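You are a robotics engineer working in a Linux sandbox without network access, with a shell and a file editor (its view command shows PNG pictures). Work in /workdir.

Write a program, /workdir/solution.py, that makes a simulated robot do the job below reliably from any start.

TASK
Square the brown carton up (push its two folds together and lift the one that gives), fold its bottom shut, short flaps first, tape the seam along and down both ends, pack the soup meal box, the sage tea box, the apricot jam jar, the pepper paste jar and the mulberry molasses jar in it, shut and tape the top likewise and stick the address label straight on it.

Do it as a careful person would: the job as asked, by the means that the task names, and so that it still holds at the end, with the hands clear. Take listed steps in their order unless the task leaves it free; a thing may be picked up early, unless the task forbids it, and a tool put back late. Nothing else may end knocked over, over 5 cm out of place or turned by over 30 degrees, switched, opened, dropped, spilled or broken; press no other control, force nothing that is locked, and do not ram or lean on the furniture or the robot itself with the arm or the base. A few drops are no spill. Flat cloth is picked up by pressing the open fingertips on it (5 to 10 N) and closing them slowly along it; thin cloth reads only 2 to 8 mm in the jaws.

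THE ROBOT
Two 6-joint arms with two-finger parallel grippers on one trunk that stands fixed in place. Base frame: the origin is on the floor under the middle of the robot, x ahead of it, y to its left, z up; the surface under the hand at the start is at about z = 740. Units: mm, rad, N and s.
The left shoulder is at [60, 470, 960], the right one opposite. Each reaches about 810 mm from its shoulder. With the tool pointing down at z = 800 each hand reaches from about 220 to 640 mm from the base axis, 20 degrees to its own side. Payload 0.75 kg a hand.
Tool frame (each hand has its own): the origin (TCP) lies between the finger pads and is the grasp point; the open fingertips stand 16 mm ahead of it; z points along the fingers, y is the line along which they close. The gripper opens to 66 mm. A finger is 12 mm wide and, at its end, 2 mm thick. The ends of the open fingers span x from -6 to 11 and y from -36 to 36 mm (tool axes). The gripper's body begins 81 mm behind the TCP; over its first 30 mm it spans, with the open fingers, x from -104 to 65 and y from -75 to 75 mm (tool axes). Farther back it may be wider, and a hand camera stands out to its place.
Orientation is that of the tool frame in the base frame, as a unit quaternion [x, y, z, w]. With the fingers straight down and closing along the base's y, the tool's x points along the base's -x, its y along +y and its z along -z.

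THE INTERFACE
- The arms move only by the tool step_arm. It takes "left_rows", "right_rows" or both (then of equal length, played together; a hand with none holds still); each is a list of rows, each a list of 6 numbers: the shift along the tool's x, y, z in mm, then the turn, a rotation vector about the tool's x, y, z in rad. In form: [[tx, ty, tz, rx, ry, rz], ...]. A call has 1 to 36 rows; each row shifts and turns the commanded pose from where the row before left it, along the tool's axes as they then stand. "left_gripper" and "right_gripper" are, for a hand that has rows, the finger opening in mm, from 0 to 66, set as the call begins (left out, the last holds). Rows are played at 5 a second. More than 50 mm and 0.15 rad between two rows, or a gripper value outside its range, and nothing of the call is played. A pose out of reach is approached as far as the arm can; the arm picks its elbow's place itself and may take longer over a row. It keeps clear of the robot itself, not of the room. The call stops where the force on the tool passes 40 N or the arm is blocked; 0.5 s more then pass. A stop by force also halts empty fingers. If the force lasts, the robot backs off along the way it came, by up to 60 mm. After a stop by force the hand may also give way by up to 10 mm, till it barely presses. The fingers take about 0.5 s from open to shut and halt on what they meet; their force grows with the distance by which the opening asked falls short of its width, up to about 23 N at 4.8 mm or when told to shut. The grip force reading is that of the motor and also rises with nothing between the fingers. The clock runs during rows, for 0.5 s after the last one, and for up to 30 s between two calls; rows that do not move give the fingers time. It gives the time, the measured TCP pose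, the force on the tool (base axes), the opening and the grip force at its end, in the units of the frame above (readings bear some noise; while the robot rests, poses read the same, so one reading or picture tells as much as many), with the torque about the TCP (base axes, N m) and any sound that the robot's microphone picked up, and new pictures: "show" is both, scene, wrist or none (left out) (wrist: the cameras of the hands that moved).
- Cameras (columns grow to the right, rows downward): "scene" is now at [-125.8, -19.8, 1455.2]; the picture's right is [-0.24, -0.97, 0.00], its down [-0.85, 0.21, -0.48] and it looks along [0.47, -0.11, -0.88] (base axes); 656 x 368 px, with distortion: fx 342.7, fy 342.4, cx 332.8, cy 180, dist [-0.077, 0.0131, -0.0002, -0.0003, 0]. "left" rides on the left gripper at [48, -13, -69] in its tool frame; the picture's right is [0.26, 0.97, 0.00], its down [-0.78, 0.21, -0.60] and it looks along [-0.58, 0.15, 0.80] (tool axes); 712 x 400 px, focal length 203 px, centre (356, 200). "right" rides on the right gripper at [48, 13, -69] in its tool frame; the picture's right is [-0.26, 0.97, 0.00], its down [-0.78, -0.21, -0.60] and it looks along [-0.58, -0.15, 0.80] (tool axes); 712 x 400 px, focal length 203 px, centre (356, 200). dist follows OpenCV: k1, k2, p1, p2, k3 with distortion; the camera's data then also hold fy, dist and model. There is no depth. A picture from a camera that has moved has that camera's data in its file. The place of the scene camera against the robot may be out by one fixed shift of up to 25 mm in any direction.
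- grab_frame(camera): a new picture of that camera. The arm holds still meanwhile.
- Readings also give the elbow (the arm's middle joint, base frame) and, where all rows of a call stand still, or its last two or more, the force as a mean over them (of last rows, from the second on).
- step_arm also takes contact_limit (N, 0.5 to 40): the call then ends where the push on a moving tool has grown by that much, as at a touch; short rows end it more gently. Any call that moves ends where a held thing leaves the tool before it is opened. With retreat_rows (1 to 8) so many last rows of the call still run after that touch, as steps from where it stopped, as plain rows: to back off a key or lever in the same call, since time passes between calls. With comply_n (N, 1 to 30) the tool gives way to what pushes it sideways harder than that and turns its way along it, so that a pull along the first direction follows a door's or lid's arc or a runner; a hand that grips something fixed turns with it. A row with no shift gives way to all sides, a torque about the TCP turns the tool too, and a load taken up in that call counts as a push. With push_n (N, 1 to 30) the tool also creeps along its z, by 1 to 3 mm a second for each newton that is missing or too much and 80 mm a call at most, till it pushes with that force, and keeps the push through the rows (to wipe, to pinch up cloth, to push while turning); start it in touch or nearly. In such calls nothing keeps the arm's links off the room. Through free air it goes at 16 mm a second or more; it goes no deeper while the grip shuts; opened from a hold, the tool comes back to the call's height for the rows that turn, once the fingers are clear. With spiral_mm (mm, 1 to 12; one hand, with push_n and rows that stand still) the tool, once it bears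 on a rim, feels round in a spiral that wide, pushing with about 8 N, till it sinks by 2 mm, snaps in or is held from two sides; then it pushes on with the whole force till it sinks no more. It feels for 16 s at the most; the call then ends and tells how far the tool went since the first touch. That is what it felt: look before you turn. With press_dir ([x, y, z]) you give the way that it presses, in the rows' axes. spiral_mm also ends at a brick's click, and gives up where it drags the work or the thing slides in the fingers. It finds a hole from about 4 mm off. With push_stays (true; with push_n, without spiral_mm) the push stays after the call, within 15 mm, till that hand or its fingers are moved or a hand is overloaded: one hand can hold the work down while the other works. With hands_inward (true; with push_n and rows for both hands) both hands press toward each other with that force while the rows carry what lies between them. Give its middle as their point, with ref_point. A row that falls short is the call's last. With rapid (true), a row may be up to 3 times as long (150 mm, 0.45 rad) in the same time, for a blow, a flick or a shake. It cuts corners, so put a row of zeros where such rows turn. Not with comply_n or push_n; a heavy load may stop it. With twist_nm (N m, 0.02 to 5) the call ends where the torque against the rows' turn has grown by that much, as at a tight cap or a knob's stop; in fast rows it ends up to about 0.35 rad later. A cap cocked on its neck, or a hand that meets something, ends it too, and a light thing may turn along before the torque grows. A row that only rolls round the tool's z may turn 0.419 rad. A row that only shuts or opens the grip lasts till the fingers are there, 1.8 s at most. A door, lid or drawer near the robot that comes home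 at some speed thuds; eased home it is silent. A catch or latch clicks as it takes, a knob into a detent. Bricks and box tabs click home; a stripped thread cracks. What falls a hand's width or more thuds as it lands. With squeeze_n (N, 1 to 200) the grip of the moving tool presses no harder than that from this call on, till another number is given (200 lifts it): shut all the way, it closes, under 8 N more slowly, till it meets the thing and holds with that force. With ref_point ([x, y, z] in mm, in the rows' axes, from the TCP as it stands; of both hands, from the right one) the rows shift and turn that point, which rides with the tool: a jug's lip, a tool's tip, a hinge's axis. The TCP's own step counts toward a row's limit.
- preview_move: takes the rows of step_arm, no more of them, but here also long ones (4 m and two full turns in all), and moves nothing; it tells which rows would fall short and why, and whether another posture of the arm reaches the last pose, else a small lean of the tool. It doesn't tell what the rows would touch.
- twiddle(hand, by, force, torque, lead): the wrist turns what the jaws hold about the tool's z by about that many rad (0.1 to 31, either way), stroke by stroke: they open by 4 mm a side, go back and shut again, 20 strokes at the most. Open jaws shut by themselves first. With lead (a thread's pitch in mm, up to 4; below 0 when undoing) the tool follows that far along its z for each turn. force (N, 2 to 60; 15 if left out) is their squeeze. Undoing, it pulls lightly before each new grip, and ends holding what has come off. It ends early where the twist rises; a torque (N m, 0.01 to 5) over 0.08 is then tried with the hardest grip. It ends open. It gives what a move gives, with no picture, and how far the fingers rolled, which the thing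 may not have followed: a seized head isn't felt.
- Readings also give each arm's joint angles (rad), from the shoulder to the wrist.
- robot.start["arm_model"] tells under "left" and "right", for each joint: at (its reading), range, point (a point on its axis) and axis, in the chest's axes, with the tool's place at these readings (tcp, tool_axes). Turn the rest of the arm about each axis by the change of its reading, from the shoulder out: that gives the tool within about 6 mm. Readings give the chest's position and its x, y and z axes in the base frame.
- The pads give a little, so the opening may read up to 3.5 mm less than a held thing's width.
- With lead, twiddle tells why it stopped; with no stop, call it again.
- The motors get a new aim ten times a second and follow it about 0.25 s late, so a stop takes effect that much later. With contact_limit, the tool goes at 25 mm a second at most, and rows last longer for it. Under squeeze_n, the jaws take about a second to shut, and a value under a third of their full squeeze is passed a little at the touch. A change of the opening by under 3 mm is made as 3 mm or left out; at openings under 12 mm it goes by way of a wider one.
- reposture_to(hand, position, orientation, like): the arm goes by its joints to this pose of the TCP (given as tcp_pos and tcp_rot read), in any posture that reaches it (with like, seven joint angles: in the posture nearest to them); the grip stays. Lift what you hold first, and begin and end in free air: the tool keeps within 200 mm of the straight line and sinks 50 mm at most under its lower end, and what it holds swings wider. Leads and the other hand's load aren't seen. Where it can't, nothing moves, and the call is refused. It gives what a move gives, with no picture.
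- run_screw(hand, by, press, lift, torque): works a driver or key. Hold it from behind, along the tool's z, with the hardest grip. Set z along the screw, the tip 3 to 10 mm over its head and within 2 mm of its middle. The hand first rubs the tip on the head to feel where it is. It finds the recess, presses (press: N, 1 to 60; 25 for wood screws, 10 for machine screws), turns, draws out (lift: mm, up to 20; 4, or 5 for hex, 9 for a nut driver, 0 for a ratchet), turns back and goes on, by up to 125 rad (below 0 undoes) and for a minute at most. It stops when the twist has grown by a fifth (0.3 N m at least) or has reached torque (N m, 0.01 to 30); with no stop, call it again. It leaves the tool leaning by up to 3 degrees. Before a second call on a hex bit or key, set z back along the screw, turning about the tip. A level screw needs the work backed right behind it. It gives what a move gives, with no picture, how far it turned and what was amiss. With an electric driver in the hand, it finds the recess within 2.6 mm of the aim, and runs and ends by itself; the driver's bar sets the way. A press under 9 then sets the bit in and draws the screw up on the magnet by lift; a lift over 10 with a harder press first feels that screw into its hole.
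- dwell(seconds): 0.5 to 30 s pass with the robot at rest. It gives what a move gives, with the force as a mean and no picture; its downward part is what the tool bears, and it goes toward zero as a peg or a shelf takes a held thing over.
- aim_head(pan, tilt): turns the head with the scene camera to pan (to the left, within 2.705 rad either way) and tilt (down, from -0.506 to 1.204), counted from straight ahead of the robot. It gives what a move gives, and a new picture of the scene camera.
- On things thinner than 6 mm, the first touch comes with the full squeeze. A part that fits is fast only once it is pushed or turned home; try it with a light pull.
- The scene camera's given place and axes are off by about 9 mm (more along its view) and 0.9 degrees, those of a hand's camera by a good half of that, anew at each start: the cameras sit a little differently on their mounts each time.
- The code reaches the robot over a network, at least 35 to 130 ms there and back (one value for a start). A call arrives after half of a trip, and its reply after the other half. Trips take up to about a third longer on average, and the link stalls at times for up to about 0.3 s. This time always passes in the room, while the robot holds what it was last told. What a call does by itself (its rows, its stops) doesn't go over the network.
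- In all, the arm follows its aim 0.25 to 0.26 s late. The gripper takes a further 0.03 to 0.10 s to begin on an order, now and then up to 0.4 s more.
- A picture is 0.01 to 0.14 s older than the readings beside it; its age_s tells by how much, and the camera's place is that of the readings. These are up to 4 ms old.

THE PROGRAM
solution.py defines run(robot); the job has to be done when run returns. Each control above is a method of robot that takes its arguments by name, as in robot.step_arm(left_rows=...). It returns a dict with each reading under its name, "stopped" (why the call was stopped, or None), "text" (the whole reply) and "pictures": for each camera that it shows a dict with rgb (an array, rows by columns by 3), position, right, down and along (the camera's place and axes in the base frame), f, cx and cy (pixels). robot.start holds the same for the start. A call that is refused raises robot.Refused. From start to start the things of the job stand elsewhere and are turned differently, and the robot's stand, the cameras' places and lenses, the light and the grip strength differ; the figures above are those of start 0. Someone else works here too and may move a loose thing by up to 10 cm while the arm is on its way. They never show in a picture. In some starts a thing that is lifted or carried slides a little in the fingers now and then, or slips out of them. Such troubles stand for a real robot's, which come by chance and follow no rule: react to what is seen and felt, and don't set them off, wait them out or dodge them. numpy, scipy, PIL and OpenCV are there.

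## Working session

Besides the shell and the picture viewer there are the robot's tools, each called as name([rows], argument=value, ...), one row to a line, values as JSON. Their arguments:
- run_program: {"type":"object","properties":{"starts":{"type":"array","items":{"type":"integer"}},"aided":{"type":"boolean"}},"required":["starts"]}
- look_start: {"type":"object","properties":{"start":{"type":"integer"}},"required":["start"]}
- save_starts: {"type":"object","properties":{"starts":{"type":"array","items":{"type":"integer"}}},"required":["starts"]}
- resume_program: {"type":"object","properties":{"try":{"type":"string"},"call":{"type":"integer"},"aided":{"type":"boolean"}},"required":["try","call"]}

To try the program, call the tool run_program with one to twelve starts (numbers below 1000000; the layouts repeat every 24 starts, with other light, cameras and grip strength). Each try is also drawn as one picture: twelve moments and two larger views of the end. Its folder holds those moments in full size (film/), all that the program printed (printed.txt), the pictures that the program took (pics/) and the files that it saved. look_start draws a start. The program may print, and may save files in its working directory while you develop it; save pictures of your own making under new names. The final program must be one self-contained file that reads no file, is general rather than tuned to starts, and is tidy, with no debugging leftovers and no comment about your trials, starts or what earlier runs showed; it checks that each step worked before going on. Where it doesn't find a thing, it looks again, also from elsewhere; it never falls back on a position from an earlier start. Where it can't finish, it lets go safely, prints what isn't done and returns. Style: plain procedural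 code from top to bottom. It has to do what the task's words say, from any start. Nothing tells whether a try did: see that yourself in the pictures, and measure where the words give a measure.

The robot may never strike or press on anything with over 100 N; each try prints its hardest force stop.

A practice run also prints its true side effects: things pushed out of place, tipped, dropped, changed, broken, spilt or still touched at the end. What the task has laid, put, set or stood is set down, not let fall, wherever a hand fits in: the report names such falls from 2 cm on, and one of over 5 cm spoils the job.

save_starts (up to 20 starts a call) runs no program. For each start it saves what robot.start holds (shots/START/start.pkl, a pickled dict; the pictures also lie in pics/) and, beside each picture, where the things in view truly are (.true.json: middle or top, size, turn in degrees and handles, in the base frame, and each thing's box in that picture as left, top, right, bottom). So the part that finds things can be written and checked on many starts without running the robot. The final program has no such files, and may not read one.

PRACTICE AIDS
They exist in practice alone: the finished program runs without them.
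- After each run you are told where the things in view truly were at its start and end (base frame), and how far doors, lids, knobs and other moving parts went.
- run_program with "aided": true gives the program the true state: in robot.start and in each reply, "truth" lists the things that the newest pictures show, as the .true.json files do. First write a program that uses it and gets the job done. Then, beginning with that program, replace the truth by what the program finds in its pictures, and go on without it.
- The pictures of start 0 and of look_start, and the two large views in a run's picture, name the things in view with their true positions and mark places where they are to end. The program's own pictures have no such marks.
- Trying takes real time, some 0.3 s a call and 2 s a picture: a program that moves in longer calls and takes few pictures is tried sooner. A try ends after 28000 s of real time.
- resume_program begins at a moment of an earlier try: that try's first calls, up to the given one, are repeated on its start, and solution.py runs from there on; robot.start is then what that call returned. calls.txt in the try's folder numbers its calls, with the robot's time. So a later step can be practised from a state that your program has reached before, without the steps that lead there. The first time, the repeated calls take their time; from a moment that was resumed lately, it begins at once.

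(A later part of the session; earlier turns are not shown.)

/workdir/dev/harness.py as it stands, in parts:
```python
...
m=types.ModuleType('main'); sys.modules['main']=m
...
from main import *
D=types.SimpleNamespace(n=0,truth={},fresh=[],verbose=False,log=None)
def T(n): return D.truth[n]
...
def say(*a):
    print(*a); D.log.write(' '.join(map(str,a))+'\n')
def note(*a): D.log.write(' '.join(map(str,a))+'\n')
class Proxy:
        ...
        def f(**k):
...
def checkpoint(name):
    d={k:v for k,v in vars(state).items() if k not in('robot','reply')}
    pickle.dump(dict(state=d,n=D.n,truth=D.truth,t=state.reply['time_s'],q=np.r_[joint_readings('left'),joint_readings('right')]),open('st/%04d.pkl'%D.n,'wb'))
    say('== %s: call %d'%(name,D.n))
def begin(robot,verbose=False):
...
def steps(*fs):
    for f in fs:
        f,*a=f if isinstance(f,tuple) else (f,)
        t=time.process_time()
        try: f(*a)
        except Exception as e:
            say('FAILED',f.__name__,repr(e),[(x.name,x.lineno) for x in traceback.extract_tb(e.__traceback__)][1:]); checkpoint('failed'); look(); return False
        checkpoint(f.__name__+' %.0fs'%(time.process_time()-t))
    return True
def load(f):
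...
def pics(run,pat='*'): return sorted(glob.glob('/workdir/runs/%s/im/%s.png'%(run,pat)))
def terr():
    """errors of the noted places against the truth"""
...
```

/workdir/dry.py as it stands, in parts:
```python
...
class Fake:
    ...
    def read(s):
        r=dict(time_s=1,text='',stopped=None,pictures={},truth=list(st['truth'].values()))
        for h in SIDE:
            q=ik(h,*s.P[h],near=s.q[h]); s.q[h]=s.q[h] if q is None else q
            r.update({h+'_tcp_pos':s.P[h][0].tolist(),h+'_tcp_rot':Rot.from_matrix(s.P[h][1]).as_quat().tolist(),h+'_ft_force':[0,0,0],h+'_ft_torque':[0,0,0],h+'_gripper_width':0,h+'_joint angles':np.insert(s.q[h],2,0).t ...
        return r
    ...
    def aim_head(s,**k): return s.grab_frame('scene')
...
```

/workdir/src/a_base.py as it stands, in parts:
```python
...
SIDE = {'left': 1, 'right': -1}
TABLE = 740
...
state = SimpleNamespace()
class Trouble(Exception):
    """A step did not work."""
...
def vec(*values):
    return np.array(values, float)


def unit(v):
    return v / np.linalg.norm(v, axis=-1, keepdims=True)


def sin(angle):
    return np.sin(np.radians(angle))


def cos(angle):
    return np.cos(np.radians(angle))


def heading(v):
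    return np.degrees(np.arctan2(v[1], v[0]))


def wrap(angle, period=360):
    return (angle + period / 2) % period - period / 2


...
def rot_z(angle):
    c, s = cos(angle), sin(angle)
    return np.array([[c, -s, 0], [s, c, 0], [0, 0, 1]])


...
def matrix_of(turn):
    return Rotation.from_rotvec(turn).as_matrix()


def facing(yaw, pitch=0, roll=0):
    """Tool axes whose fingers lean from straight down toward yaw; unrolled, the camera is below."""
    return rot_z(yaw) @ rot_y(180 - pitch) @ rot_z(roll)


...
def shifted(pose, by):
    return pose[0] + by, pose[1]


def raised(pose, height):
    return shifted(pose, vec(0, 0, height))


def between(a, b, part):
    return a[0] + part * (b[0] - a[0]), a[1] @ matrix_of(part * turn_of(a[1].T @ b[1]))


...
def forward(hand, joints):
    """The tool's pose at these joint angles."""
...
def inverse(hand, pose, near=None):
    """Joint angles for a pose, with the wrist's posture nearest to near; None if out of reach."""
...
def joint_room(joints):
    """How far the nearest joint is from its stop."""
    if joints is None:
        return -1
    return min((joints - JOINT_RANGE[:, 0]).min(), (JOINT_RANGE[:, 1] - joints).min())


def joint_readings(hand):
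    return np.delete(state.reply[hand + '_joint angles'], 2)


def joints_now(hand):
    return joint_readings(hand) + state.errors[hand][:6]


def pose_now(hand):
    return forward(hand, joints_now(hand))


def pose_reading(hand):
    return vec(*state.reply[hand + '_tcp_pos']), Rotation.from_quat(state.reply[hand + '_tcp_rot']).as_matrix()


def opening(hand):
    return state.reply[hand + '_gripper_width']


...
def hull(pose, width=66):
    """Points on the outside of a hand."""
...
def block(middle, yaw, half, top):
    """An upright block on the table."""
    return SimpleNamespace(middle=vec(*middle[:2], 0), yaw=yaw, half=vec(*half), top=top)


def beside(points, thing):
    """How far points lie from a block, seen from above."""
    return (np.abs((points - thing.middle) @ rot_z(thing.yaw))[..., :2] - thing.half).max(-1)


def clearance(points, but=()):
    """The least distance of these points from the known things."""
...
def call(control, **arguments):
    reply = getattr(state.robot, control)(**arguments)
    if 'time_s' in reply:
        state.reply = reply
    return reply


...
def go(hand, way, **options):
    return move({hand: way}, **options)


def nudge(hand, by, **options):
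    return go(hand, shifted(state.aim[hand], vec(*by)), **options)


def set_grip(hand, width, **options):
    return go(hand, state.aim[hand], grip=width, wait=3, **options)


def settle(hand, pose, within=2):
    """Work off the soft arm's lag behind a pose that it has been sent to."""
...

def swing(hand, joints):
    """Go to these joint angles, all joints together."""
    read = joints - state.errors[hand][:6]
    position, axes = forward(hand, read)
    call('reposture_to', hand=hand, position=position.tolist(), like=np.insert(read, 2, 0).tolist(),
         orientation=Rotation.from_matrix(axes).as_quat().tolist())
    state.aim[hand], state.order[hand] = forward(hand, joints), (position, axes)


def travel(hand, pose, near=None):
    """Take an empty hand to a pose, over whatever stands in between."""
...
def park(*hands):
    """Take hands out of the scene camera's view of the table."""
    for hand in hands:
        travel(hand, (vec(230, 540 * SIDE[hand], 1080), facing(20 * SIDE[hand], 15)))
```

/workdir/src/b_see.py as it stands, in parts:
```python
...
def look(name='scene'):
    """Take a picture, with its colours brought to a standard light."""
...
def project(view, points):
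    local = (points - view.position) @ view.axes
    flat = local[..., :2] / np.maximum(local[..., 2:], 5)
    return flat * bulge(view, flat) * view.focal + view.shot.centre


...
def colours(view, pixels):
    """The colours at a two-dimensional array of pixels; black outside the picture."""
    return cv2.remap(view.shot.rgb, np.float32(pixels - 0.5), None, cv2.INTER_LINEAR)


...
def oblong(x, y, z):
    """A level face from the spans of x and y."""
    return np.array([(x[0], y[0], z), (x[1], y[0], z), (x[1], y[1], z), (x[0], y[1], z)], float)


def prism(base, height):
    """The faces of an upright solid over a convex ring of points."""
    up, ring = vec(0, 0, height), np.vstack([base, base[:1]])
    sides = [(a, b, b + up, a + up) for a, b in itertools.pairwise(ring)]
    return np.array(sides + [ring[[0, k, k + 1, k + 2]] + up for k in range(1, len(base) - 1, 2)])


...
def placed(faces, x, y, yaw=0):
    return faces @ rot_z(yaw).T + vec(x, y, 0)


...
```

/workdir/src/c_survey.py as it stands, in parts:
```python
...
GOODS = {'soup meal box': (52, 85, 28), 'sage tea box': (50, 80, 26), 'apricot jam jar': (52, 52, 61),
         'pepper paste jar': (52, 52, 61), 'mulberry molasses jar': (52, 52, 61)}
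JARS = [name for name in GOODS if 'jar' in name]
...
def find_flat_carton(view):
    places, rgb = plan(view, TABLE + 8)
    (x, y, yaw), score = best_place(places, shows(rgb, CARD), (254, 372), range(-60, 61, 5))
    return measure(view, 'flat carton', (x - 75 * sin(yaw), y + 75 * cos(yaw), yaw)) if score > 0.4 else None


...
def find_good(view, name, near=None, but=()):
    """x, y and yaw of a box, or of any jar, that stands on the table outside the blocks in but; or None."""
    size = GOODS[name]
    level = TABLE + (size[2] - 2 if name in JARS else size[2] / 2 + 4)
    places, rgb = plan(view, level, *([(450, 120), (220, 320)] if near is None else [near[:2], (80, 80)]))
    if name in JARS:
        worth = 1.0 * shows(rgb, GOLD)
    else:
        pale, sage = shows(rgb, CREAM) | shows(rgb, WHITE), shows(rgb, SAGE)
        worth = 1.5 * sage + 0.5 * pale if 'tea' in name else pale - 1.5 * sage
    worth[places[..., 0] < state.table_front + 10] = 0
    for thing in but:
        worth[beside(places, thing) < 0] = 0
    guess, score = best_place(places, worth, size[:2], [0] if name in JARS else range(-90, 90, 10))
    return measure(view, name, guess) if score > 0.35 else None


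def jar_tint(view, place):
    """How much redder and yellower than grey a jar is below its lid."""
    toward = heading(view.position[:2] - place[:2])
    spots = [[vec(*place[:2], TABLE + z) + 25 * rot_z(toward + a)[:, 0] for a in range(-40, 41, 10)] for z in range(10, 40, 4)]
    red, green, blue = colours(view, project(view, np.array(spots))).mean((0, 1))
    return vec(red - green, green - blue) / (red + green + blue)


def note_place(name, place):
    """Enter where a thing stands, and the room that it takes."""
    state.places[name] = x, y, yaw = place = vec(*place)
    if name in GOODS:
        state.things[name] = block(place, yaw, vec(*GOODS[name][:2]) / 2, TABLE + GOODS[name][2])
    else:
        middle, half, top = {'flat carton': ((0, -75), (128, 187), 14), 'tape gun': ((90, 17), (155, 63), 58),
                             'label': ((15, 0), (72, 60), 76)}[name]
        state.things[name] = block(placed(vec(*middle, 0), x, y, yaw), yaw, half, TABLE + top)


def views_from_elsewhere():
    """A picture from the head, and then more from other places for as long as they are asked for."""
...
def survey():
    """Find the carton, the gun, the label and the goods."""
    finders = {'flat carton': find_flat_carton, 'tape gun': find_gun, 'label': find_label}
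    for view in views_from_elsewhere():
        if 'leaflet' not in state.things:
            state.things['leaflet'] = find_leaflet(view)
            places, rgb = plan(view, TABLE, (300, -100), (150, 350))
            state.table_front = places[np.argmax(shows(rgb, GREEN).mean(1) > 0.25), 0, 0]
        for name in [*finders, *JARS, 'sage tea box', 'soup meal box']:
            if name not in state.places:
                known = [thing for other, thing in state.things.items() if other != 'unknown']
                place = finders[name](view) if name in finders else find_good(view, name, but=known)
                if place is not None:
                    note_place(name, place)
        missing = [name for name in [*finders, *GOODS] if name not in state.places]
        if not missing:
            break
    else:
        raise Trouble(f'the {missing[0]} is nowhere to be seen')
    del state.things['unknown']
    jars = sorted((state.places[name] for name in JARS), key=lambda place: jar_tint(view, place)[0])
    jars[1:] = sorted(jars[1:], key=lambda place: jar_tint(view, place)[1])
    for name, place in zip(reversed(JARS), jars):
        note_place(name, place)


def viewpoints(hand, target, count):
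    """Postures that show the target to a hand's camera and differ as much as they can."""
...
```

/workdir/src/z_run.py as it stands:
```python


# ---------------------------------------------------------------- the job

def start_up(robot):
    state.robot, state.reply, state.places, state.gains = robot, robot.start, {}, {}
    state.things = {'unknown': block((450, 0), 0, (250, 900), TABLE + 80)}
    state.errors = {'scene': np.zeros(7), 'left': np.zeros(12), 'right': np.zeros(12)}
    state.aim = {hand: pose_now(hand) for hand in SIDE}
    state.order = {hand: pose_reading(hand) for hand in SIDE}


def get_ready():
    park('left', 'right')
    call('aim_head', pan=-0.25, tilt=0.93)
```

View /workdir/tmp/m.png

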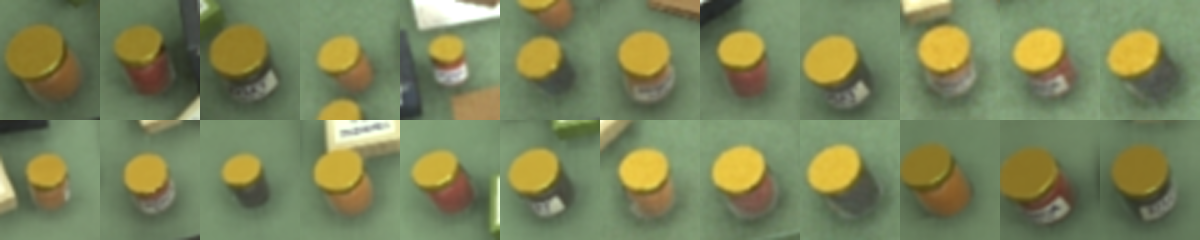

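```bash
cd /workdir; python3 - <<'E'
s=open('/workdir/src/c_survey.py').read()
a=s.index('def jar_tint'); b=s.index('def note_place')
s=s[:a]+'''def jar_tint(view, place):
    """How much redder and yellower than grey the filling of a jar is."""
    toward = heading(view.position[:2] - place[:2])
    spots = [[vec(*place[:2], TABLE + z) + 25 * rot_z(toward + a)[:, 0] for a in range(-60, 61, 8)] for z in range(8, 44, 3)]
    red, green, blue = colours(view, project(view, np.array(spots))).reshape(-1, 3).T
    tints = np.column_stack([red - green, green - blue]) / (red + green + blue + 20)[:, None]
    return tints[np.argsort(tints @ vec(1, -0.6))[-15:]].mean(0)


'''+s[b:]
s=s.replace("""    jars = sorted((state.places[name] for name in JARS), key=lambda place: jar_tint(view, place)[0])
    jars[1:] = sorted(jars[1:], key=lambda place: jar_tint(view, place)[1])
""","""    jars = sorted((state.places[name] for name in JARS), key=lambda place: jar_tint(view, place)[0])
    jars[1:] = sorted(jars[1:], key=lambda place: heading(jar_tint(view, place)))
""")
s=s.replace("[near[:2], (80, 80)]","[near[:2], (140, 140)]")
s=s.replace("    del state.things['unknown']\n","    del state.things['unknown']\n")
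s=s.replace("""        if 'leaflet' not in state.things:
""","""        if 'leaflet' not in state.things:
""")
open('/workdir/src/c_survey.py','w').write(s)
s=open('/workdir/src/z_run.py').read()
s=s.replace("state.things = {'unknown': block((450, 0), 0, (250, 900), TABLE + 80)}","state.things = {'unknown': block((450, 0), 0, (250, 900), TABLE + 80), 'stand': block((100, 0), 0, (100, 700), 835)}")
open('/workdir/src/z_run.py','w').write(s)
s=open('/workdir/src/a_base.py').read()
s=s.replace('''def between(a, b, part):''','''def backed(pose, by):
    return shifted(pose, -by * pose[1][:, 2])


def between(a, b, part):''')
s=s.replace('''def joint_readings(hand):''','''def reachable(hand, poses, near=None, room=0.1):
    """Whether the arm can follow these poses without a jump and with something to spare."""
    for k, pose in enumerate(poses):
        joints = inverse(hand, pose, near)
        if joints is None or joint_room(joints - state.errors[hand][:6]) < room or joints[2] < 0.35 + room:
            return False
        if k and np.abs(joints - near).max() > 1:
            return False
        near = joints
    return True


def joint_readings(hand):''')
open('/workdir/src/a_base.py','w').write(s)
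E
cat > src/d_goods.py <<'E'


# ---------------------------------------------------------------- picking and placing

def holding_pose(name, x, y, floor, yaw, pitch):
    """The hand's pose round one of the goods that stands at x, y on a floor."""
    return vec(x, y, floor + (50 if name in JARS else 20 + 16 * (cos(pitch) - 1) + 6 * abs(sin(pitch)))), facing(yaw, pitch)


def merit(hand, name, pose):
    """How much room the open hand has on its way in to a pose; negative if it cannot get there."""
    way = [backed(pose, by) for by in (0, 30, 60, 100)]
    if not reachable(hand, way + [raised(pose, 120)]):
        return -100
    joints = inverse(hand, pose)
    return min(22, *(clearance(hull(step), [name]) for step in way)) - 2 * abs(joints[3]) - abs(joints[5])


def best_grasp(hand, name, pitches):
    """The merit, yaw and pitch of the best way to take a thing."""
    x, y, yaw = state.places[name]
    return max((merit(hand, name, holding_pose(name, x, y, TABLE, turn, pitch)) - 0.15 * abs(pitch - pitches[0]), turn, pitch)
               for pitch in pitches for turn in (range(-180, 180, 15) if name in JARS else (yaw - 90, yaw + 90)))


def other_things(name):
    return [thing for other, thing in state.things.items() if other != name]


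def find_again(name):
    """Look all over the table for one of the goods that is not where it was."""
    park('left', 'right')
    for view in views_from_elsewhere():
        place = find_good(view, name, but=other_things(name))
        if place is not None:
            return note_place(name, place)
    raise Trouble(f'the {name} is nowhere to be seen')


def is_holding(hand, name):
    return abs(opening(hand) - GOODS[name][0] + 1) < 5


def pick_up(hand, name, pitches):
    """Take one of the goods off the table; tells the pitch at which it is held, or None if it cannot be had."""
    for _ in range(5):
        worth, yaw, pitch = best_grasp(hand, name, pitches)
        if worth < -5:
            return None
        was = state.places[name]
        travel(hand, backed(holding_pose(name, *was[:2], TABLE, yaw, pitch), 100))
        if opening(hand) < 64:
            set_grip(hand, 66)
        place = find_good(look(hand), name, was, other_things(name))
        if place is None:
            find_again(name)
            continue
        note_place(name, place)
        turn = 0 if name in JARS else wrap(place[2] - was[2], 180)
        pose = holding_pose(name, *place[:2], TABLE, yaw + turn, pitch)
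        if np.linalg.norm(place[:2] - was[:2]) > 20 or abs(turn) > 15 or not reachable(hand, [pose], room=0.03):
            continue
        go(hand, backed(pose, 45), step=25)
        settle(hand, backed(pose, 45))
        if not go(hand, backed(state.aim[hand], -45), step=5, contact_limit=14):
            settle(hand, pose, 3)
            set_grip(hand, 0)
            if is_holding(hand, name):
                return pitch
            set_grip(hand, 66)
        go(hand, backed(pose, 100), step=20)
    raise Trouble(f'the {name} cannot be picked up')


def carry(hand, name, pose):
    """Take what the hand holds to just above a pose, no higher than need be; tells if it is still held."""
    start, joints = pose_now(hand), joints_now(hand)
    load = prism(oblong((-45, 45), (-45, 45), -(52 if name in JARS else 22)), 1).reshape(-1, 3) * (0.65 if name in JARS else 1, ) * 1
    turn = wrap(heading(pose[1][:, 1]) - heading(start[1][:, 1]))
    for height, whole in itertools.product(range(30, 220, 15), (turn, turn - 360 * np.sign(turn))):
        way = [(vec(*(start[0] + part * (pose[0] - start[0]))[:2], start[0][2] + height), rot_z(part * whole) @ start[1])
               for part in np.linspace(0, 1, 25)]
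        way[-1] = way[-1][0], pose[1]
        if (way[-1][0][2] > pose[0][2] + 25 and reachable(hand, way, joints, 0.03)
                and min(clearance(np.vstack([hull(step, 52), step[0] + load]), [name]) for step in way) > 10):
            go(hand, way, step=25)
            return is_holding(hand, name)
    raise Trouble(f'there is no way to carry the {name}')


def set_down(hand, pose):
    """Lower what the hand holds to a pose, let go and withdraw."""
    go(hand, raised(pose, 22), step=15)
    settle(hand, raised(pose, 22))
    nudge(hand, (0, 0, -24), step=4, contact_limit=9)
    set_grip(hand, 62)
    go(hand, raised(state.aim[hand], 75), step=15)


def free_spots(name, xs, ys):
    """Places on the table's top for one of the goods, with the room that each has."""
    spots = []
    for x, y in itertools.product(xs, ys):
        room = min(beside(vec(x, y, 0), thing) for thing in other_things(name)) - GOODS[name][1] / 2
        if x > state.table_front + 55 and room > 12:
            spots.append((room, x, y))
    return spots


def shift_good(hand, name, xs, ys):
    """Move one of the goods to the roomiest of some places; tells if it is there now."""
    pitch = pick_up(hand, name, (0, 10, 20, 30, 40, -10, -20))
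    if pitch is None:
        return False
    spots = sorted(free_spots(name, xs, ys), key=lambda spot: -min(spot[0], 45) - 0.1 * spot[2] * SIDE[hand])[:12]
    _, x, y, yaw = max((merit(hand, name, holding_pose(name, x, y, TABLE, yaw, pitch)) - 0.5 * k, x, y, yaw)
                       for k, (_, x, y) in enumerate(spots + [(0, *state.places[name][:2])]) for yaw in range(-180, 180, 30))
    pose = holding_pose(name, x, y, TABLE, yaw, pitch)
    if not carry(hand, name, pose):
        find_again(name)
        return False
    set_down(hand, pose)
    note_place(name, (x, y, yaw + 90))
    return True


def clear_goods():
    """Move the goods out of the way of the work on the carton, to where the left hand has them at hand."""
    for _ in range(12):
        astray = [name for name in GOODS if state.places[name][1] < 195 or best_grasp('left', name, (20, 10))[0] < 0]
        if not astray:
            return park('left')
        name = max(astray, key=lambda name: best_grasp('left', name, (0, 20, 30))[0])
        if best_grasp('left', name, (0, 10, 20, 30, 40))[0] > 0:
            shift_good('left', name, range(260, 541, 20), range(215, 346, 13))
        else:
            park('left')
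            shift_good('right', name, range(280, 461, 20), range(-40, 101, 20))
            park('right')
    raise Trouble('the goods cannot be moved out of the way')
E
sed -i 's/    load = prism(oblong((-45, 45), (-45, 45), -(52 if name in JARS else 22)), 1).reshape(-1, 3) \* (0.65 if name in JARS else 1, ) \* 1/    load = circle(28, -50) if name in JARS else circle(48, -20)/' src/d_goods.py
cat > tmp/t.py <<'E'
import sys; sys.path.insert(0,'/workdir/dev')
from harness import *
for s in (0,1,3,4,7,9,10,11):
    P=pics('076_start%d'%s); t0=time.time()
    v=load(P[16]); state.places={}; state.things={'unknown':0}
    m.views_from_elsewhere=lambda: [v]
    try: survey()
    except Trouble as e: print(s,e,terr()); continue
    print(s,terr()[26:],[(100*jar_tint(v,state.places[n])).round().astype(int).tolist() for n in JARS])
    print('   ',[vec(*best_grasp('left',n,(0,10,20,30,40))).round().astype(int).tolist() for n in GOODS],'%.1f'%(time.time()-t0))
E
python3 tmp/t.py
```

```text
0 abe(13,7,-0) apri(-1,8) pepp(4,8) mulb(-1,7) sage(2,10,3) soup(3,7,0) [[13, 15], [21, 5], [0, 3]]
    [[-2, 44, 20], [21, 31, 0], [22, -60, 0], [20, -75, 10], [22, -60, 0]] 2.9
1 ) labe(7,11,2) apri(-3,6) pepp(0,3) mulb(-5,5) sage(-3,4,-2) soup(-2,3,0) [[12, 12], [8, 4], [-1, 3]]
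    [[17, 10, 0], [11, -2, 0], [22, -30, 0], [-16, -45, 40], [22, -30, 0]] 2.4
3  labe(9,10,3) apri(-2,1) pepp(0,3) mulb(-2,6) sage(1,6,-1) soup(0,5,0) [[6, 8], [17, 4], [-1, 2]]
    [[22, -32, 0], [22, -17, 0], [22, -60, 0], [20, -45, 10], [22, -45, 0]] 2.5
4 labe(3,9,2) apri(2,4) pepp(4,7) mulb(4,9) sage(5,6,-2) soup(5,3,-2) [[5, 7], [12, 6], [-1, 3]]
    [[11, 3, 0], [21, -87, 0], [22, -60, 0], [22, -45, 0], [22, -30, 0]] 2.9
7 labe(10,12,1) apri(-1,3) pepp(-3,3) mulb(-0,7) sage(-3,9,3) soup(-2,5,1) [[10, 12], [7, 6], [0, 4]]
    [[0, 11, 0], [22, -61, 0], [20, -60, 10], [22, -60, 0], [22, -30, 0]] 2.5
9 labe(10,7,0) apri(-1,6) pepp(-0,9) mulb(-2,8) sage(1,9,-1) soup(0,6,-1) [[12, 13], [19, 5], [-1, 4]]
    [[-2, -91, 0], [-1, -1, 0], [22, -30, 0], [21, -60, 0], [22, -45, 0]] 2.6
10 1) labe(13,4,3) apri(-2,4) pepp(-1,6) mulb(0,7) sage(3,7,-1) soup(2,4,0) [[10, 11], [13, 5], [-1, 3]]
    [[18, -50, 10], [22, -11, 0], [22, -60, 0], [22, -60, 0], [22, -30, 0]] 2.6
11  labe(17,4,-2) apri(4,13) pepp(-0,11) mulb(-2,5) sage(1,10,-1) soup(3,6,-1) [[14, 17], [16, 7], [-1, 3]]
    [[21, -9, 0], [21, -91, 0], [22, -30, 0], [22, -45, 0], [22, -60, 0]] 2.6
```

```bash
cd /workdir; cat > solution.py <<'E'
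import sys; sys.path.insert(0,'/workdir/dev')
from harness import *
def report():
    look(); say(terr())
def run(robot):
    begin(robot); steps(get_ready,calibrate,survey,report,clear_goods,report)
E
python3 - <<'E'
s=open('/workdir/dev/harness.py').read()
s=s.replace("    say('== %s: call %d'%(name,D.n))","    note('== %s: call %d'%(name,D.n)); D.marks.append('%s %d'%(name,D.n))")
s=s.replace("D=types.SimpleNamespace(n=0,","D=types.SimpleNamespace(marks=[],n=0,")
s=s.replace("checkpoint('failed'); look(); return False","checkpoint('failed'); look(); print(' | '.join(D.marks)); return False")
s=s.replace("""        checkpoint(f.__name__+' %.0fs'%(time.process_time()-t))
    return True""","""        checkpoint(f.__name__)
    print(' | '.join(D.marks)); return True""")
open('/workdir/dev/harness.py','w').write(s)
E
```

```text
(no output)
```

run_program(starts=[0,1,3,7], aided=true)

```text
start 0: the program ran to its end; ended at 203 s after 136 calls; force stops 0; side effects: none; picture: runs/077_start0/film.png
truly, at the start (base frame, mm): brown carton middle [395.0, -225.0, 742.0], turned -90.0 degrees; soup meal box middle [424.0, 32.0, 754.0], turned -46.0 degrees; brown carton inside top [350.0, -225.0, 818.0], turned -90.0 degrees; sage tea box middle [385.0, 181.0, 753.0], turned 118.0 degrees; apricot jam jar middle [268.0, 204.0, 770.0], turned 156.0 degrees; pepper paste jar middle [531.0, 94.0, 770.0], turned 77.0 degrees; mulberry molasses jar middle [290.0, 120.0, 770.0], turned -90.0 degrees; address label middle [520.0, -15.0, 815.0], turned -90.0 degrees; brown carton left bottom flap middle [310.0, -190.0, 748.0], turned to 0.0 degrees (shut 90.0, open 0.0); brown carton left wall middle [395.0, -190.0, 748.0], turned to 2.0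 degrees (shut 90.0, open 0.0); brown carton front bottom flap middle [306.0, -225.0, 742.0], turned to 0.0 degrees (shut 90.0, open 0.0); brown carton left top flap middle [480.0, -190.0, 748.0], turned to 0.0 degrees (shut 90.0, open 0.0); brown carton front top flap middle [484.0, -225.0, 742.0], turned to 0.0 degrees (shut 90.0, open 0.0); label feeder middle [546.0, -15.0, 777.0], turned -90.0 degrees; brown carton back bottom flap middle [306.0, -375.0, 751.0], turned to 0.0 degrees (shut 90.0, open 0.0); brown carton back wall middle [395.0, -375.0, 751.0], turned to 178.0 degrees (shut 90.0, open 0.0)
truly, at the end (base frame, mm): brown carton middle [395.0, -225.0, 742.0], turned -90.0 degrees; soup meal box middle [381.0, 238.0, 754.0], turned 60.0 degrees; brown carton inside top [350.0, -225.0, 818.0], turned -90.0 degrees; sage tea box middle [419.0, 344.0, 753.0], turned 59.0 degrees; apricot jam jar middle [268.0, 204.0, 770.0], turned 156.0 degrees; pepper paste jar middle [546.0, 331.0, 770.0], turned 122.0 degrees; mulberry molasses jar middle [280.0, 341.0, 770.0], turned -30.0 degrees; address label middle [520.0, -15.0, 815.0], turned -90.0 degrees; brown carton back bottom flap middle [306.0, -375.0, 751.0], turned to 0.0 degrees (shut 90.0, open 0.0); red tape gun middle [414.0, -606.0, 769.0], turned 10.0 degrees; brown carton back wall middle [395.0, -375.0, 751.0], turned to 178.0 degrees (shut 90.0, open 0.0); brown carton back top flap middle [484.0, -375.0, 751.0], turned to 0.0 degrees (shut 90.0, open 0.0)
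truly, parts that move: brown carton left bottom flap turns from 90 (shut) to 0 (open) degrees: 0 at the start, 0 to 0 on the way, 0 at the end; brown carton left wall turns from 90 (shut) to 0 (open) degrees: 2 at the start, 2 to 2 on the way, 2 at the end; brown carton front bottom flap turns from 90 (shut) to 0 (open) degrees: 0 at the start, 0 to 0 on the way, 0 at the end; brown carton left top flap turns from 90 (shut) to 0 (open) degrees: 0 at the start, 0 to 0 on the way, 0 at the end; brown carton front top flap turns from 90 (shut) to 0 (open) degrees: 0 at the start, 0 to 0 on the way, 0 at the end; brown carton back bottom flap turns from 90 (shut) to 0 (open) degrees: 0 at the start, 0 to 0 on the way, 0 at the end; brown carton back wall turns from 90 (shut) to 0 (open) degrees: 178 at the start, 178 to 178 on the way, 178 at the end; brown carton back top flap turns from 90 (shut) to 0 (open) degrees: 0 at the start, 0 to 0 on the way, 0 at the end
flat(2,-1,0) tape(8,-2,1) labe(8,-0,-2) apri(0,2) pepp(-0,2) mulb(1,1) sage(1,3,1) soup(1,1,-0)
flat(2,-1,0) tape(8,-2,1) labe(8,-0,-2) apri(0,2) pepp(-6,1) mulb(0,4) sage(1,1,1) soup(-1,3,0)
get_ready 3 | calibrate 49 | survey 50 | report 51 | clear_goods 135 | report 136

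start 1: the program ran to its end; ended at 184 s after 118 calls; force stops 0; side effects: none; picture: runs/077_start1/film.png
truly, at the start (base frame, mm): brown carton middle [395.0, -125.0, 742.0], turned -90.0 degrees; soup meal box middle [389.0, 46.0, 754.0], turned 100.0 degrees; brown carton inside top [350.0, -125.0, 818.0], turned -90.0 degrees; sage tea box middle [405.0, 160.0, 753.0], turned -90.0 degrees; apricot jam jar middle [375.0, 254.0, 770.0], turned 74.0 degrees; pepper paste jar middle [564.0, -27.0, 770.0], turned -94.0 degrees; mulberry molasses jar middle [284.0, 251.0, 770.0], turned -175.0 degrees; address label middle [520.0, 85.0, 815.0], turned -90.0 degrees; brown carton left wall middle [395.0, -90.0, 748.0], turned to 2.0 degrees (shut 90.0, open 0.0); brown carton left bottom flap middle [310.0, -90.0, 748.0], turned to 0.0 degrees (shut 90.0, open 0.0); brown carton left top flap middle [480.0, -90.0, 748.0], turned to 0.0 degrees (shut 90.0, open 0.0); brown carton front bottom flap middle [306.0, -125.0, 742.0], turned to 0.0 degrees (shut 90.0, open 0.0); brown carton front top flap middle [484.0, -125.0, 742.0], turned to 0.0 degrees (shut 90.0, open 0.0); brown carton back wall middle [395.0, -275.0, 751.0], turned to 178.0 degrees (shut 90.0, open 0.0); brown carton back bottom flap middle [306.0, -275.0, 751.0], turned to 0.0 degrees (shut 90.0, open 0.0); brown carton back top flap middle [484.0, -275.0, 751.0], turned to 0.0 degrees (shut 90.0, open 0.0)
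truly, at the end (base frame, mm): brown carton middle [395.0, -125.0, 742.0], turned -90.0 degrees; soup meal box middle [508.0, 345.0, 754.0], turned 60.0 degrees; brown carton inside top [350.0, -125.0, 818.0], turned -90.0 degrees; sage tea box middle [488.0, 227.0, 753.0], turned -150.0 degrees; apricot jam jar middle [375.0, 254.0, 770.0], turned 74.0 degrees; pepper paste jar middle [306.0, 344.0, 770.0], turned -94.0 degrees; mulberry molasses jar middle [284.0, 251.0, 770.0], turned -175.0 degrees; address label middle [520.0, 85.0, 815.0], turned -90.0 degrees; red tape gun middle [414.0, -506.0, 769.0], turned 10.0 degrees; brown carton right bottom flap middle [310.0, -310.0, 744.0], turned to -0.0 degrees (shut 90.0, open 0.0); brown carton back bottom flap middle [306.0, -275.0, 751.0], turned to 0.0 degrees (shut 90.0, open 0.0); brown carton right wall middle [395.0, -310.0, 744.0], turned to 2.0 degrees (shut 90.0, open 0.0); brown carton back wall middle [395.0, -275.0, 751.0], turned to 178.0 degrees (shut 90.0, open 0.0)
truly, parts that move: brown carton left wall turns from 90 (shut) to 0 (open) degrees: 2 at the start, 2 to 2 on the way, 2 at the end; brown carton left bottom flap turns from 90 (shut) to 0 (open) degrees: 0 at the start, 0 to 0 on the way, 0 at the end; brown carton left top flap turns from 90 (shut) to 0 (open) degrees: 0 at the start, 0 to 0 on the way, 0 at the end; brown carton front bottom flap turns from 90 (shut) to 0 (open) degrees: 0 at the start, 0 to 0 on the way, 0 at the end; brown carton front top flap turns from 90 (shut) to 0 (open) degrees: 0 at the start, 0 to 0 on the way, 0 at the end; brown carton back wall turns from 90 (shut) to 0 (open) degrees: 178 at the start, 178 to 178 on the way, 178 at the end; brown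 carton back bottom flap turns from 90 (shut) to 0 (open) degrees: 0 at the start, 0 to 0 on the way, 0 at the end; brown carton back top flap turns from 90 (shut) to 0 (open) degrees: 0 at the start, 0 to 0 on the way, 0 at the end
flat(-2,-0,0) tape(6,-0,0) labe(0,5,1) apri(-6,0) pepp(-6,2) mulb(-5,-0) sage(-4,0,-2) soup(-4,1,1)
flat(-2,-0,0) tape(6,-0,0) labe(0,5,1) apri(-6,0) pepp(-6,1) mulb(-5,-0) sage(-8,1,0) soup(-8,0,0)
get_ready 3 | calibrate 49 | survey 50 | report 51 | clear_goods 117 | report 118

start 3: the program ran to its end; ended at 138 s after 104 calls; force stops 0; side effects: none; picture: runs/077_start3/film.png
truly, at the start (base frame, mm): soup meal box middle [485.0, 230.0, 754.0], turned 58.0 degrees; brown carton inside top [436.0, -172.0, 818.0], turned -121.0 degrees; sage tea box middle [405.0, 124.0, 753.0], turned -106.0 degrees; apricot jam jar middle [323.0, -24.0, 770.0], turned -71.0 degrees; pepper paste jar middle [474.0, 19.0, 770.0], turned 57.0 degrees; mulberry molasses jar middle [321.0, 260.0, 770.0], turned -96.0 degrees; address label middle [595.0, 72.0, 815.0], turned -61.0 degrees; brown carton front bottom flap middle [398.0, -150.0, 742.0], turned to 0.0 degrees (shut 90.0, open 0.0); brown carton left bottom flap middle [419.0, -122.0, 748.0], turned to 0.0 degrees (shut 90.0, open 0.0); brown carton back bottom flap middle [321.0, -279.0, 751.0], turned to 0.0 degrees (shut 90.0, open 0.0); label feeder middle [617.0, 85.0, 777.0], turned -61.0 degrees; brown carton left wall middle [492.0, -165.0, 748.0], turned to 2.0 degrees (shut 90.0, open 0.0); brown carton back wall middle [398.0, -324.0, 751.0], turned to 178.0 degrees (shut 90.0, open 0.0)
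truly, at the end (base frame, mm): brown carton middle [474.0, -195.0, 742.0], turned -121.0 degrees; soup meal box middle [531.0, 273.0, 754.0], turned 0.0 degrees; brown carton inside top [436.0, -172.0, 818.0], turned -121.0 degrees; sage tea box middle [469.0, 222.0, 753.0], turned -136.0 degrees; apricot jam jar middle [509.0, 343.0, 770.0], turned -41.0 degrees; pepper paste jar middle [407.0, 345.0, 770.0], turned 101.0 degrees; mulberry molasses jar middle [321.0, 260.0, 770.0], turned -96.0 degrees; address label middle [595.0, 72.0, 815.0], turned -61.0 degrees; red tape gun middle [464.0, -556.0, 769.0], turned 10.0 degrees; brown carton right wall middle [380.0, -354.0, 744.0], turned to 2.0 degrees (shut 90.0, open 0.0); brown carton right top flap middle [453.0, -397.0, 744.0], turned to -0.0 degrees (shut 90.0, open 0.0); brown carton back wall middle [398.0, -324.0, 751.0], turned to 178.0 degrees (shut 90.0, open 0.0); brown carton back bottom flap middle [321.0, -279.0, 751.0], turned to 0.0 degrees (shut 90.0, open 0.0); brown carton back top flap middle [474.0, -369.0, 751.0], turned to 0.0 degrees (shut 90.0, open 0.0)
truly, parts that move: brown carton front bottom flap turns from 90 (shut) to 0 (open) degrees: 0 at the start, 0 to 0 on the way, 0 at the end; brown carton left bottom flap turns from 90 (shut) to 0 (open) degrees: 0 at the start, 0 to 0 on the way, 0 at the end; brown carton back bottom flap turns from 90 (shut) to 0 (open) degrees: 0 at the start, 0 to 0 on the way, 0 at the end; brown carton left wall turns from 90 (shut) to 0 (open) degrees: 2 at the start, 2 to 2 on the way, 2 at the end; brown carton back wall turns from 90 (shut) to 0 (open) degrees: 178 at the start, 178 to 178 on the way, 178 at the end; brown carton back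 top flap turns from 90 (shut) to 0 (open) degrees: 0 at the start, 0 to 0 on the way, 0 at the end; brown carton left top flap turns from 90 (shut) to 0 (open) degrees: 0 at the start, 0 to 0 on the way, 0 at the end; brown carton front top flap turns from 90 (shut) to 0 (open) degrees: 0 at the start, 0 to 0 on the way, 0 at the end
flat(-4,6,1) tape(4,5,1) labe(-2,10,-1) apri(-7,5) pepp(-7,8) mulb(-11,7) sage(-7,9,0) soup(-10,9,1)
FAILED clear_goods Trouble('the goods cannot be moved out of the way') [('clear_goods', 140)]
get_ready 3 | calibrate 48 | survey 49 | report 50 | failed 103

start 7: the program ran to its end; ended at 7 s after 6 calls; force stops 0; side effects: none; picture: runs/077_start7/film.png
truly, at the start (base frame, mm): brown carton middle [405.0, -257.0, 742.0], turned -93.0 degrees; soup meal box middle [417.0, 26.0, 754.0], turned -80.0 degrees; brown carton inside top [361.0, -255.0, 818.0], turned -93.0 degrees; sage tea box middle [335.0, 161.0, 753.0], turned -154.0 degrees; apricot jam jar middle [384.0, -52.0, 770.0], turned 5.0 degrees; pepper paste jar middle [283.0, 47.0, 770.0], turned -65.0 degrees; mulberry molasses jar middle [481.0, 150.0, 770.0], turned 138.0 degrees; address label middle [530.0, -17.0, 815.0], turned -97.0 degrees; brown carton left bottom flap middle [322.0, -218.0, 748.0], turned to 0.0 degrees (shut 90.0, open 0.0); brown carton left wall middle [407.0, -222.0, 748.0], turned to 2.0 degrees (shut 90.0, open 0.0); brown carton front bottom flap middle [317.0, -253.0, 742.0], turned to 0.0 degrees (shut 90.0, open 0.0); brown carton left top flap middle [492.0, -226.0, 748.0], turned to 0.0 degrees (shut 90.0, open 0.0); brown carton front top flap middle [494.0, -262.0, 742.0], turned to 0.0 degrees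 (shut 90.0, open 0.0); brown carton back bottom flap middle [310.0, -403.0, 751.0], turned to 0.0 degrees (shut 90.0, open 0.0); brown carton back wall middle [398.0, -407.0, 751.0], turned to 178.0 degrees (shut 90.0, open 0.0); brown carton back top flap middle [487.0, -411.0, 751.0], turned to 0.0 degrees (shut 90.0, open 0.0)
truly, at the end (base frame, mm): brown carton middle [405.0, -257.0, 742.0], turned -93.0 degrees; soup meal box middle [417.0, 26.0, 754.0], turned -80.0 degrees; brown carton inside top [361.0, -255.0, 818.0], turned -93.0 degrees; sage tea box middle [335.0, 161.0, 753.0], turned -154.0 degrees; apricot jam jar middle [384.0, -52.0, 770.0], turned 5.0 degrees; pepper paste jar middle [283.0, 47.0, 770.0], turned -65.0 degrees; mulberry molasses jar middle [481.0, 150.0, 770.0], turned 138.0 degrees; address label middle [530.0, -17.0, 815.0], turned -97.0 degrees; brown carton back bottom flap middle [310.0, -403.0, 751.0], turned to 0.0 degrees (shut 90.0, open 0.0); red tape gun middle [414.0, -606.0, 769.0], turned 10.0 degrees; brown carton back wall middle [398.0, -407.0, 751.0], turned to 178.0 degrees (shut 90.0, open 0.0); brown carton back top flap middle [487.0, -411.0, 751.0], turned to 0.0 degrees (shut 90.0, open 0.0)
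truly, parts that move: brown carton left bottom flap turns from 90 (shut) to 0 (open) degrees: 0 at the start, 0 to 0 on the way, 0 at the end; brown carton left wall turns from 90 (shut) to 0 (open) degrees: 2 at the start, 2 to 2 on the way, 2 at the end; brown carton front bottom flap turns from 90 (shut) to 0 (open) degrees: 0 at the start, 0 to 0 on the way, 0 at the end; brown carton left top flap turns from 90 (shut) to 0 (open) degrees: 0 at the start, 0 to 0 on the way, 0 at the end; brown carton front top flap turns from 90 (shut) to 0 (open) degrees: 0 at the start, 0 to 0 on the way, 0 at the end; brown carton back bottom flap turns from 90 (shut) to 0 (open) degrees: 0 at the start, 0 to 0 on the way, 0 at the end; brown carton back wall turns from 90 (shut) to 0 (open) degrees: 178 at the start, 178 to 178 on the way, 178 at the end; brown carton back top flap turns from 90 (shut) to 0 (open) degrees: 0 at the start, 0 to 0 on the way, 0 at the end
#5 REFUSED ['calibrate', 'travel', 'swing'] it found no way there; nothing moved
FAILED calibrate Refused('it found no way there; nothing moved') [('calibrate', 172), ('travel', 340), ('swing', 318), ('call', 227), ('f', 29), ('call', 67), ('_answer', 53)]
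get_ready 3 | failed 5
```

```bash
cd /workdir; tail -n 4 runs/077_start7/log.txt; sed -n '52,80p' runs/077_start3/log.txt | cut -c1-110; cat > tmp/t.py <<'E'
import sys; sys.path.insert(0,'/workdir/dev')
from harness import *
v=load(pics('077_start7')[1]); p=find_flat_carton(v); print(p,joints_now('left'))
for j in viewpoints('left',placed(vec(0,-75,TABLE),*p),7): print(np.round(j,2).tolist(),forward('left',j)[0])
E
python3 tmp/t.py
```

```text
#5 REFUSED ['calibrate', 'travel', 'swing'] it found no way there; nothing moved
FAILED calibrate Refused('it found no way there; nothing moved') [('calibrate', 172), ('travel', 340), ('swing', 318), ('call', 227), ('f', 29), ('call', 67), ('_answer', 53)]
== failed: call 5
#6 look C[405, -257, 742] y-93 t0 bW178
== survey: call 49
#50 look bW178
flat(-4,6,1) tape(4,5,1) labe(-2,10,-1) apri(-7,5) pepp(-7,8) mulb(-11,7) sage(-7,9,0) soup(-10,9,1)
== report: call 50
#51 travel.swing l[313 -15 879] F[-6 10 -1] w66
#52 pick_up.look
#53 pick_up.look bW178 lW2
#54 shift_good.pick_up l[318 -23 829] F[-1  0  2] w66
#55 settle.nudge l[317 -21 828] F[ 0 -1  0] w66
#56 settle.nudge l[316 -20 831] F[-4  7  0] w66
#57 settle.nudge l[318 -24 840] F[-6 11  0] w66
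#58 shift_good.pick_up l[320 -27 801] F[ 1 -1  3] w66
#59 settle.nudge l[318 -23 790] F[ 1 -2  3] w66
#60 pick_up.set_grip l[319 -23 790] F[-4  6  5] w51
#61 shift_good.carry l[491 347 822] F[-5  0 -1] w51
#62 shift_good.set_down l[497 345 806] F[0 0 1] w51
#63 settle.nudge l[495 346 807] F[-7  2  0] w51
#64 settle.nudge l[500 344 813] F[-7  1  0] w51
#65 set_down.nudge l[504 344 793] F[-2  0  4] w51
#66 set_down.set_grip l[504 344 793] F[-2  2  2] w62
#67 shift_good.set_down l[500 345 853] F[-1  0 -5] w62
#68 travel.swing l[393 137 852] F[-6  4  0] w62
#69 pick_up.set_grip l[395 136 852] F[-1  1  1] w66
#70 pick_up.look
#71 pick_up.look bW178 lW2
#72 travel.swing l[452  45 876] F[-8 10 -2] w66
#73 pick_up.look
#74 pick_up.look C[474, -195, 742] y-121 t0 bW178 lW2
#75 shift_good.pick_up l[460  31 823] F[-7 10  1] w66
[ 383.2 -250.4   -1.2] [-0.4 -0.8  2.1  0.   1.5 -0.1]
[1.19, 0.89, 0.88, -0.22, 0.47, -2.68] [ 344.5 -194.8  922.6]
[0.86, 0.89, 0.8, 0.57, 1.08, -1.1] [406.4 -80.9 904.1]
[1.19, 0.51, 1.27, -0.15, 0.81, -0.65] [303.4 -75.4 962.9]
[0.88, 0.51, 1.61, 1.43, 0.74, 0.0] [323.7 -54.9 944.4]
[1.01, 0.92, 0.4, 0.5, 1.38, 0.7] [ 326.2 -125.7 1008.1]
[1.21, 0.79, 0.96, 0.25, 0.6, 1.42] [ 279.9 -186.9  936.6]
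[0.79, 0.62, 1.4, 1.4, 0.55, 2.2] [436.7 -55.3 944.7]
```

```bash
cd /workdir; python3 - <<'E'
s=open('/workdir/src/a_base.py').read()
s=s.replace('''def swing(hand, joints):
    """Go to these joint angles, all joints together."""
    read = joints - state.errors[hand][:6]
    position, axes = forward(hand, read)
    call('reposture_to', hand=hand, position=position.tolist(), like=np.insert(read, 2, 0).tolist(),
         orientation=Rotation.from_matrix(axes).as_quat().tolist())
    state.aim[hand], state.order[hand] = forward(hand, joints), (position, axes)
''','''def swing(hand, joints, halvings=3):
    """Go to these joint angles, all joints together."""
    read = joints - state.errors[hand][:6]
    position, axes = forward(hand, read)
    try:
        call('reposture_to', hand=hand, position=position.tolist(), like=np.insert(read, 2, 0).tolist(),
             orientation=Rotation.from_matrix(axes).as_quat().tolist())
        state.aim[hand], state.order[hand] = forward(hand, joints), (position, axes)
    except state.robot.Refused:
        if not halvings:
            raise Trouble(f'the {hand} arm finds no way') from None
        swing(hand, (joints_now(hand) + joints) / 2, halvings - 1)
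        swing(hand, joints, halvings - 1)
''')
open('/workdir/src/a_base.py','w').write(s)
s=open('/workdir/dev/harness.py').read()
s=s.replace("""    print(' | '.join(D.marks)); return True""","""    print(' | '.join(D.marks)); return True
def away():
    state.robot.r.aim_head(pan=2.6,tilt=-0.4)""")
open('/workdir/dev/harness.py','w').write(s)
E
cat > solution.py <<'E'
import sys; sys.path.insert(0,'/workdir/dev')
from harness import *
def run(robot):
    begin(robot); rng=np.random.default_rng(1); data=[]
    park('left','right')
    for k in range(14):
        while True:
            P={h:(vec(rng.uniform(260,480),SIDE[h]*rng.uniform(-100,350),rng.uniform(900,1050)),facing(rng.uniform(-100,30)*SIDE[h],rng.uniform(0,70),rng.choice([0,0,90,-90]))) for h in SIDE}
            if all(reachable(h,[P[h]],room=0.3) and inverse(h,P[h])[4]>0.3 and hull(P[h])[:,2].min()>880 for h in SIDE): break
        h='left' if k%2 else 'right'
        travel(h,P[h])
        def rec(kind):
            data.append((h,kind,inverse(h,state.order[h],joint_readings(h)),joint_readings(h),vec(*state.reply[h+'_ft_force']),pose_reading(h),state.order[h]))
        rec('swing'); call('dwell',seconds=1); rec('dwell')
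        for i in range(12):
            size=rng.choice([3,8,20,40]); d=unit(rng.normal(size=3))*size
            Q=(P[h][0]+d if size==40 else state.aim[h][0]+d,state.aim[h][1]@matrix_of(rng.normal(size=3)*size/600))
            if not reachable(h,[Q],joints_now(h),0.05): continue
            go(h,Q,step=rng.choice([5,30])); rec('move')
            if i%4==0: call('dwell',seconds=1); rec('dwell')
        park(h)
    pickle.dump(data,open('data.pkl','wb')); away()
E
```

```text
(no output)
```

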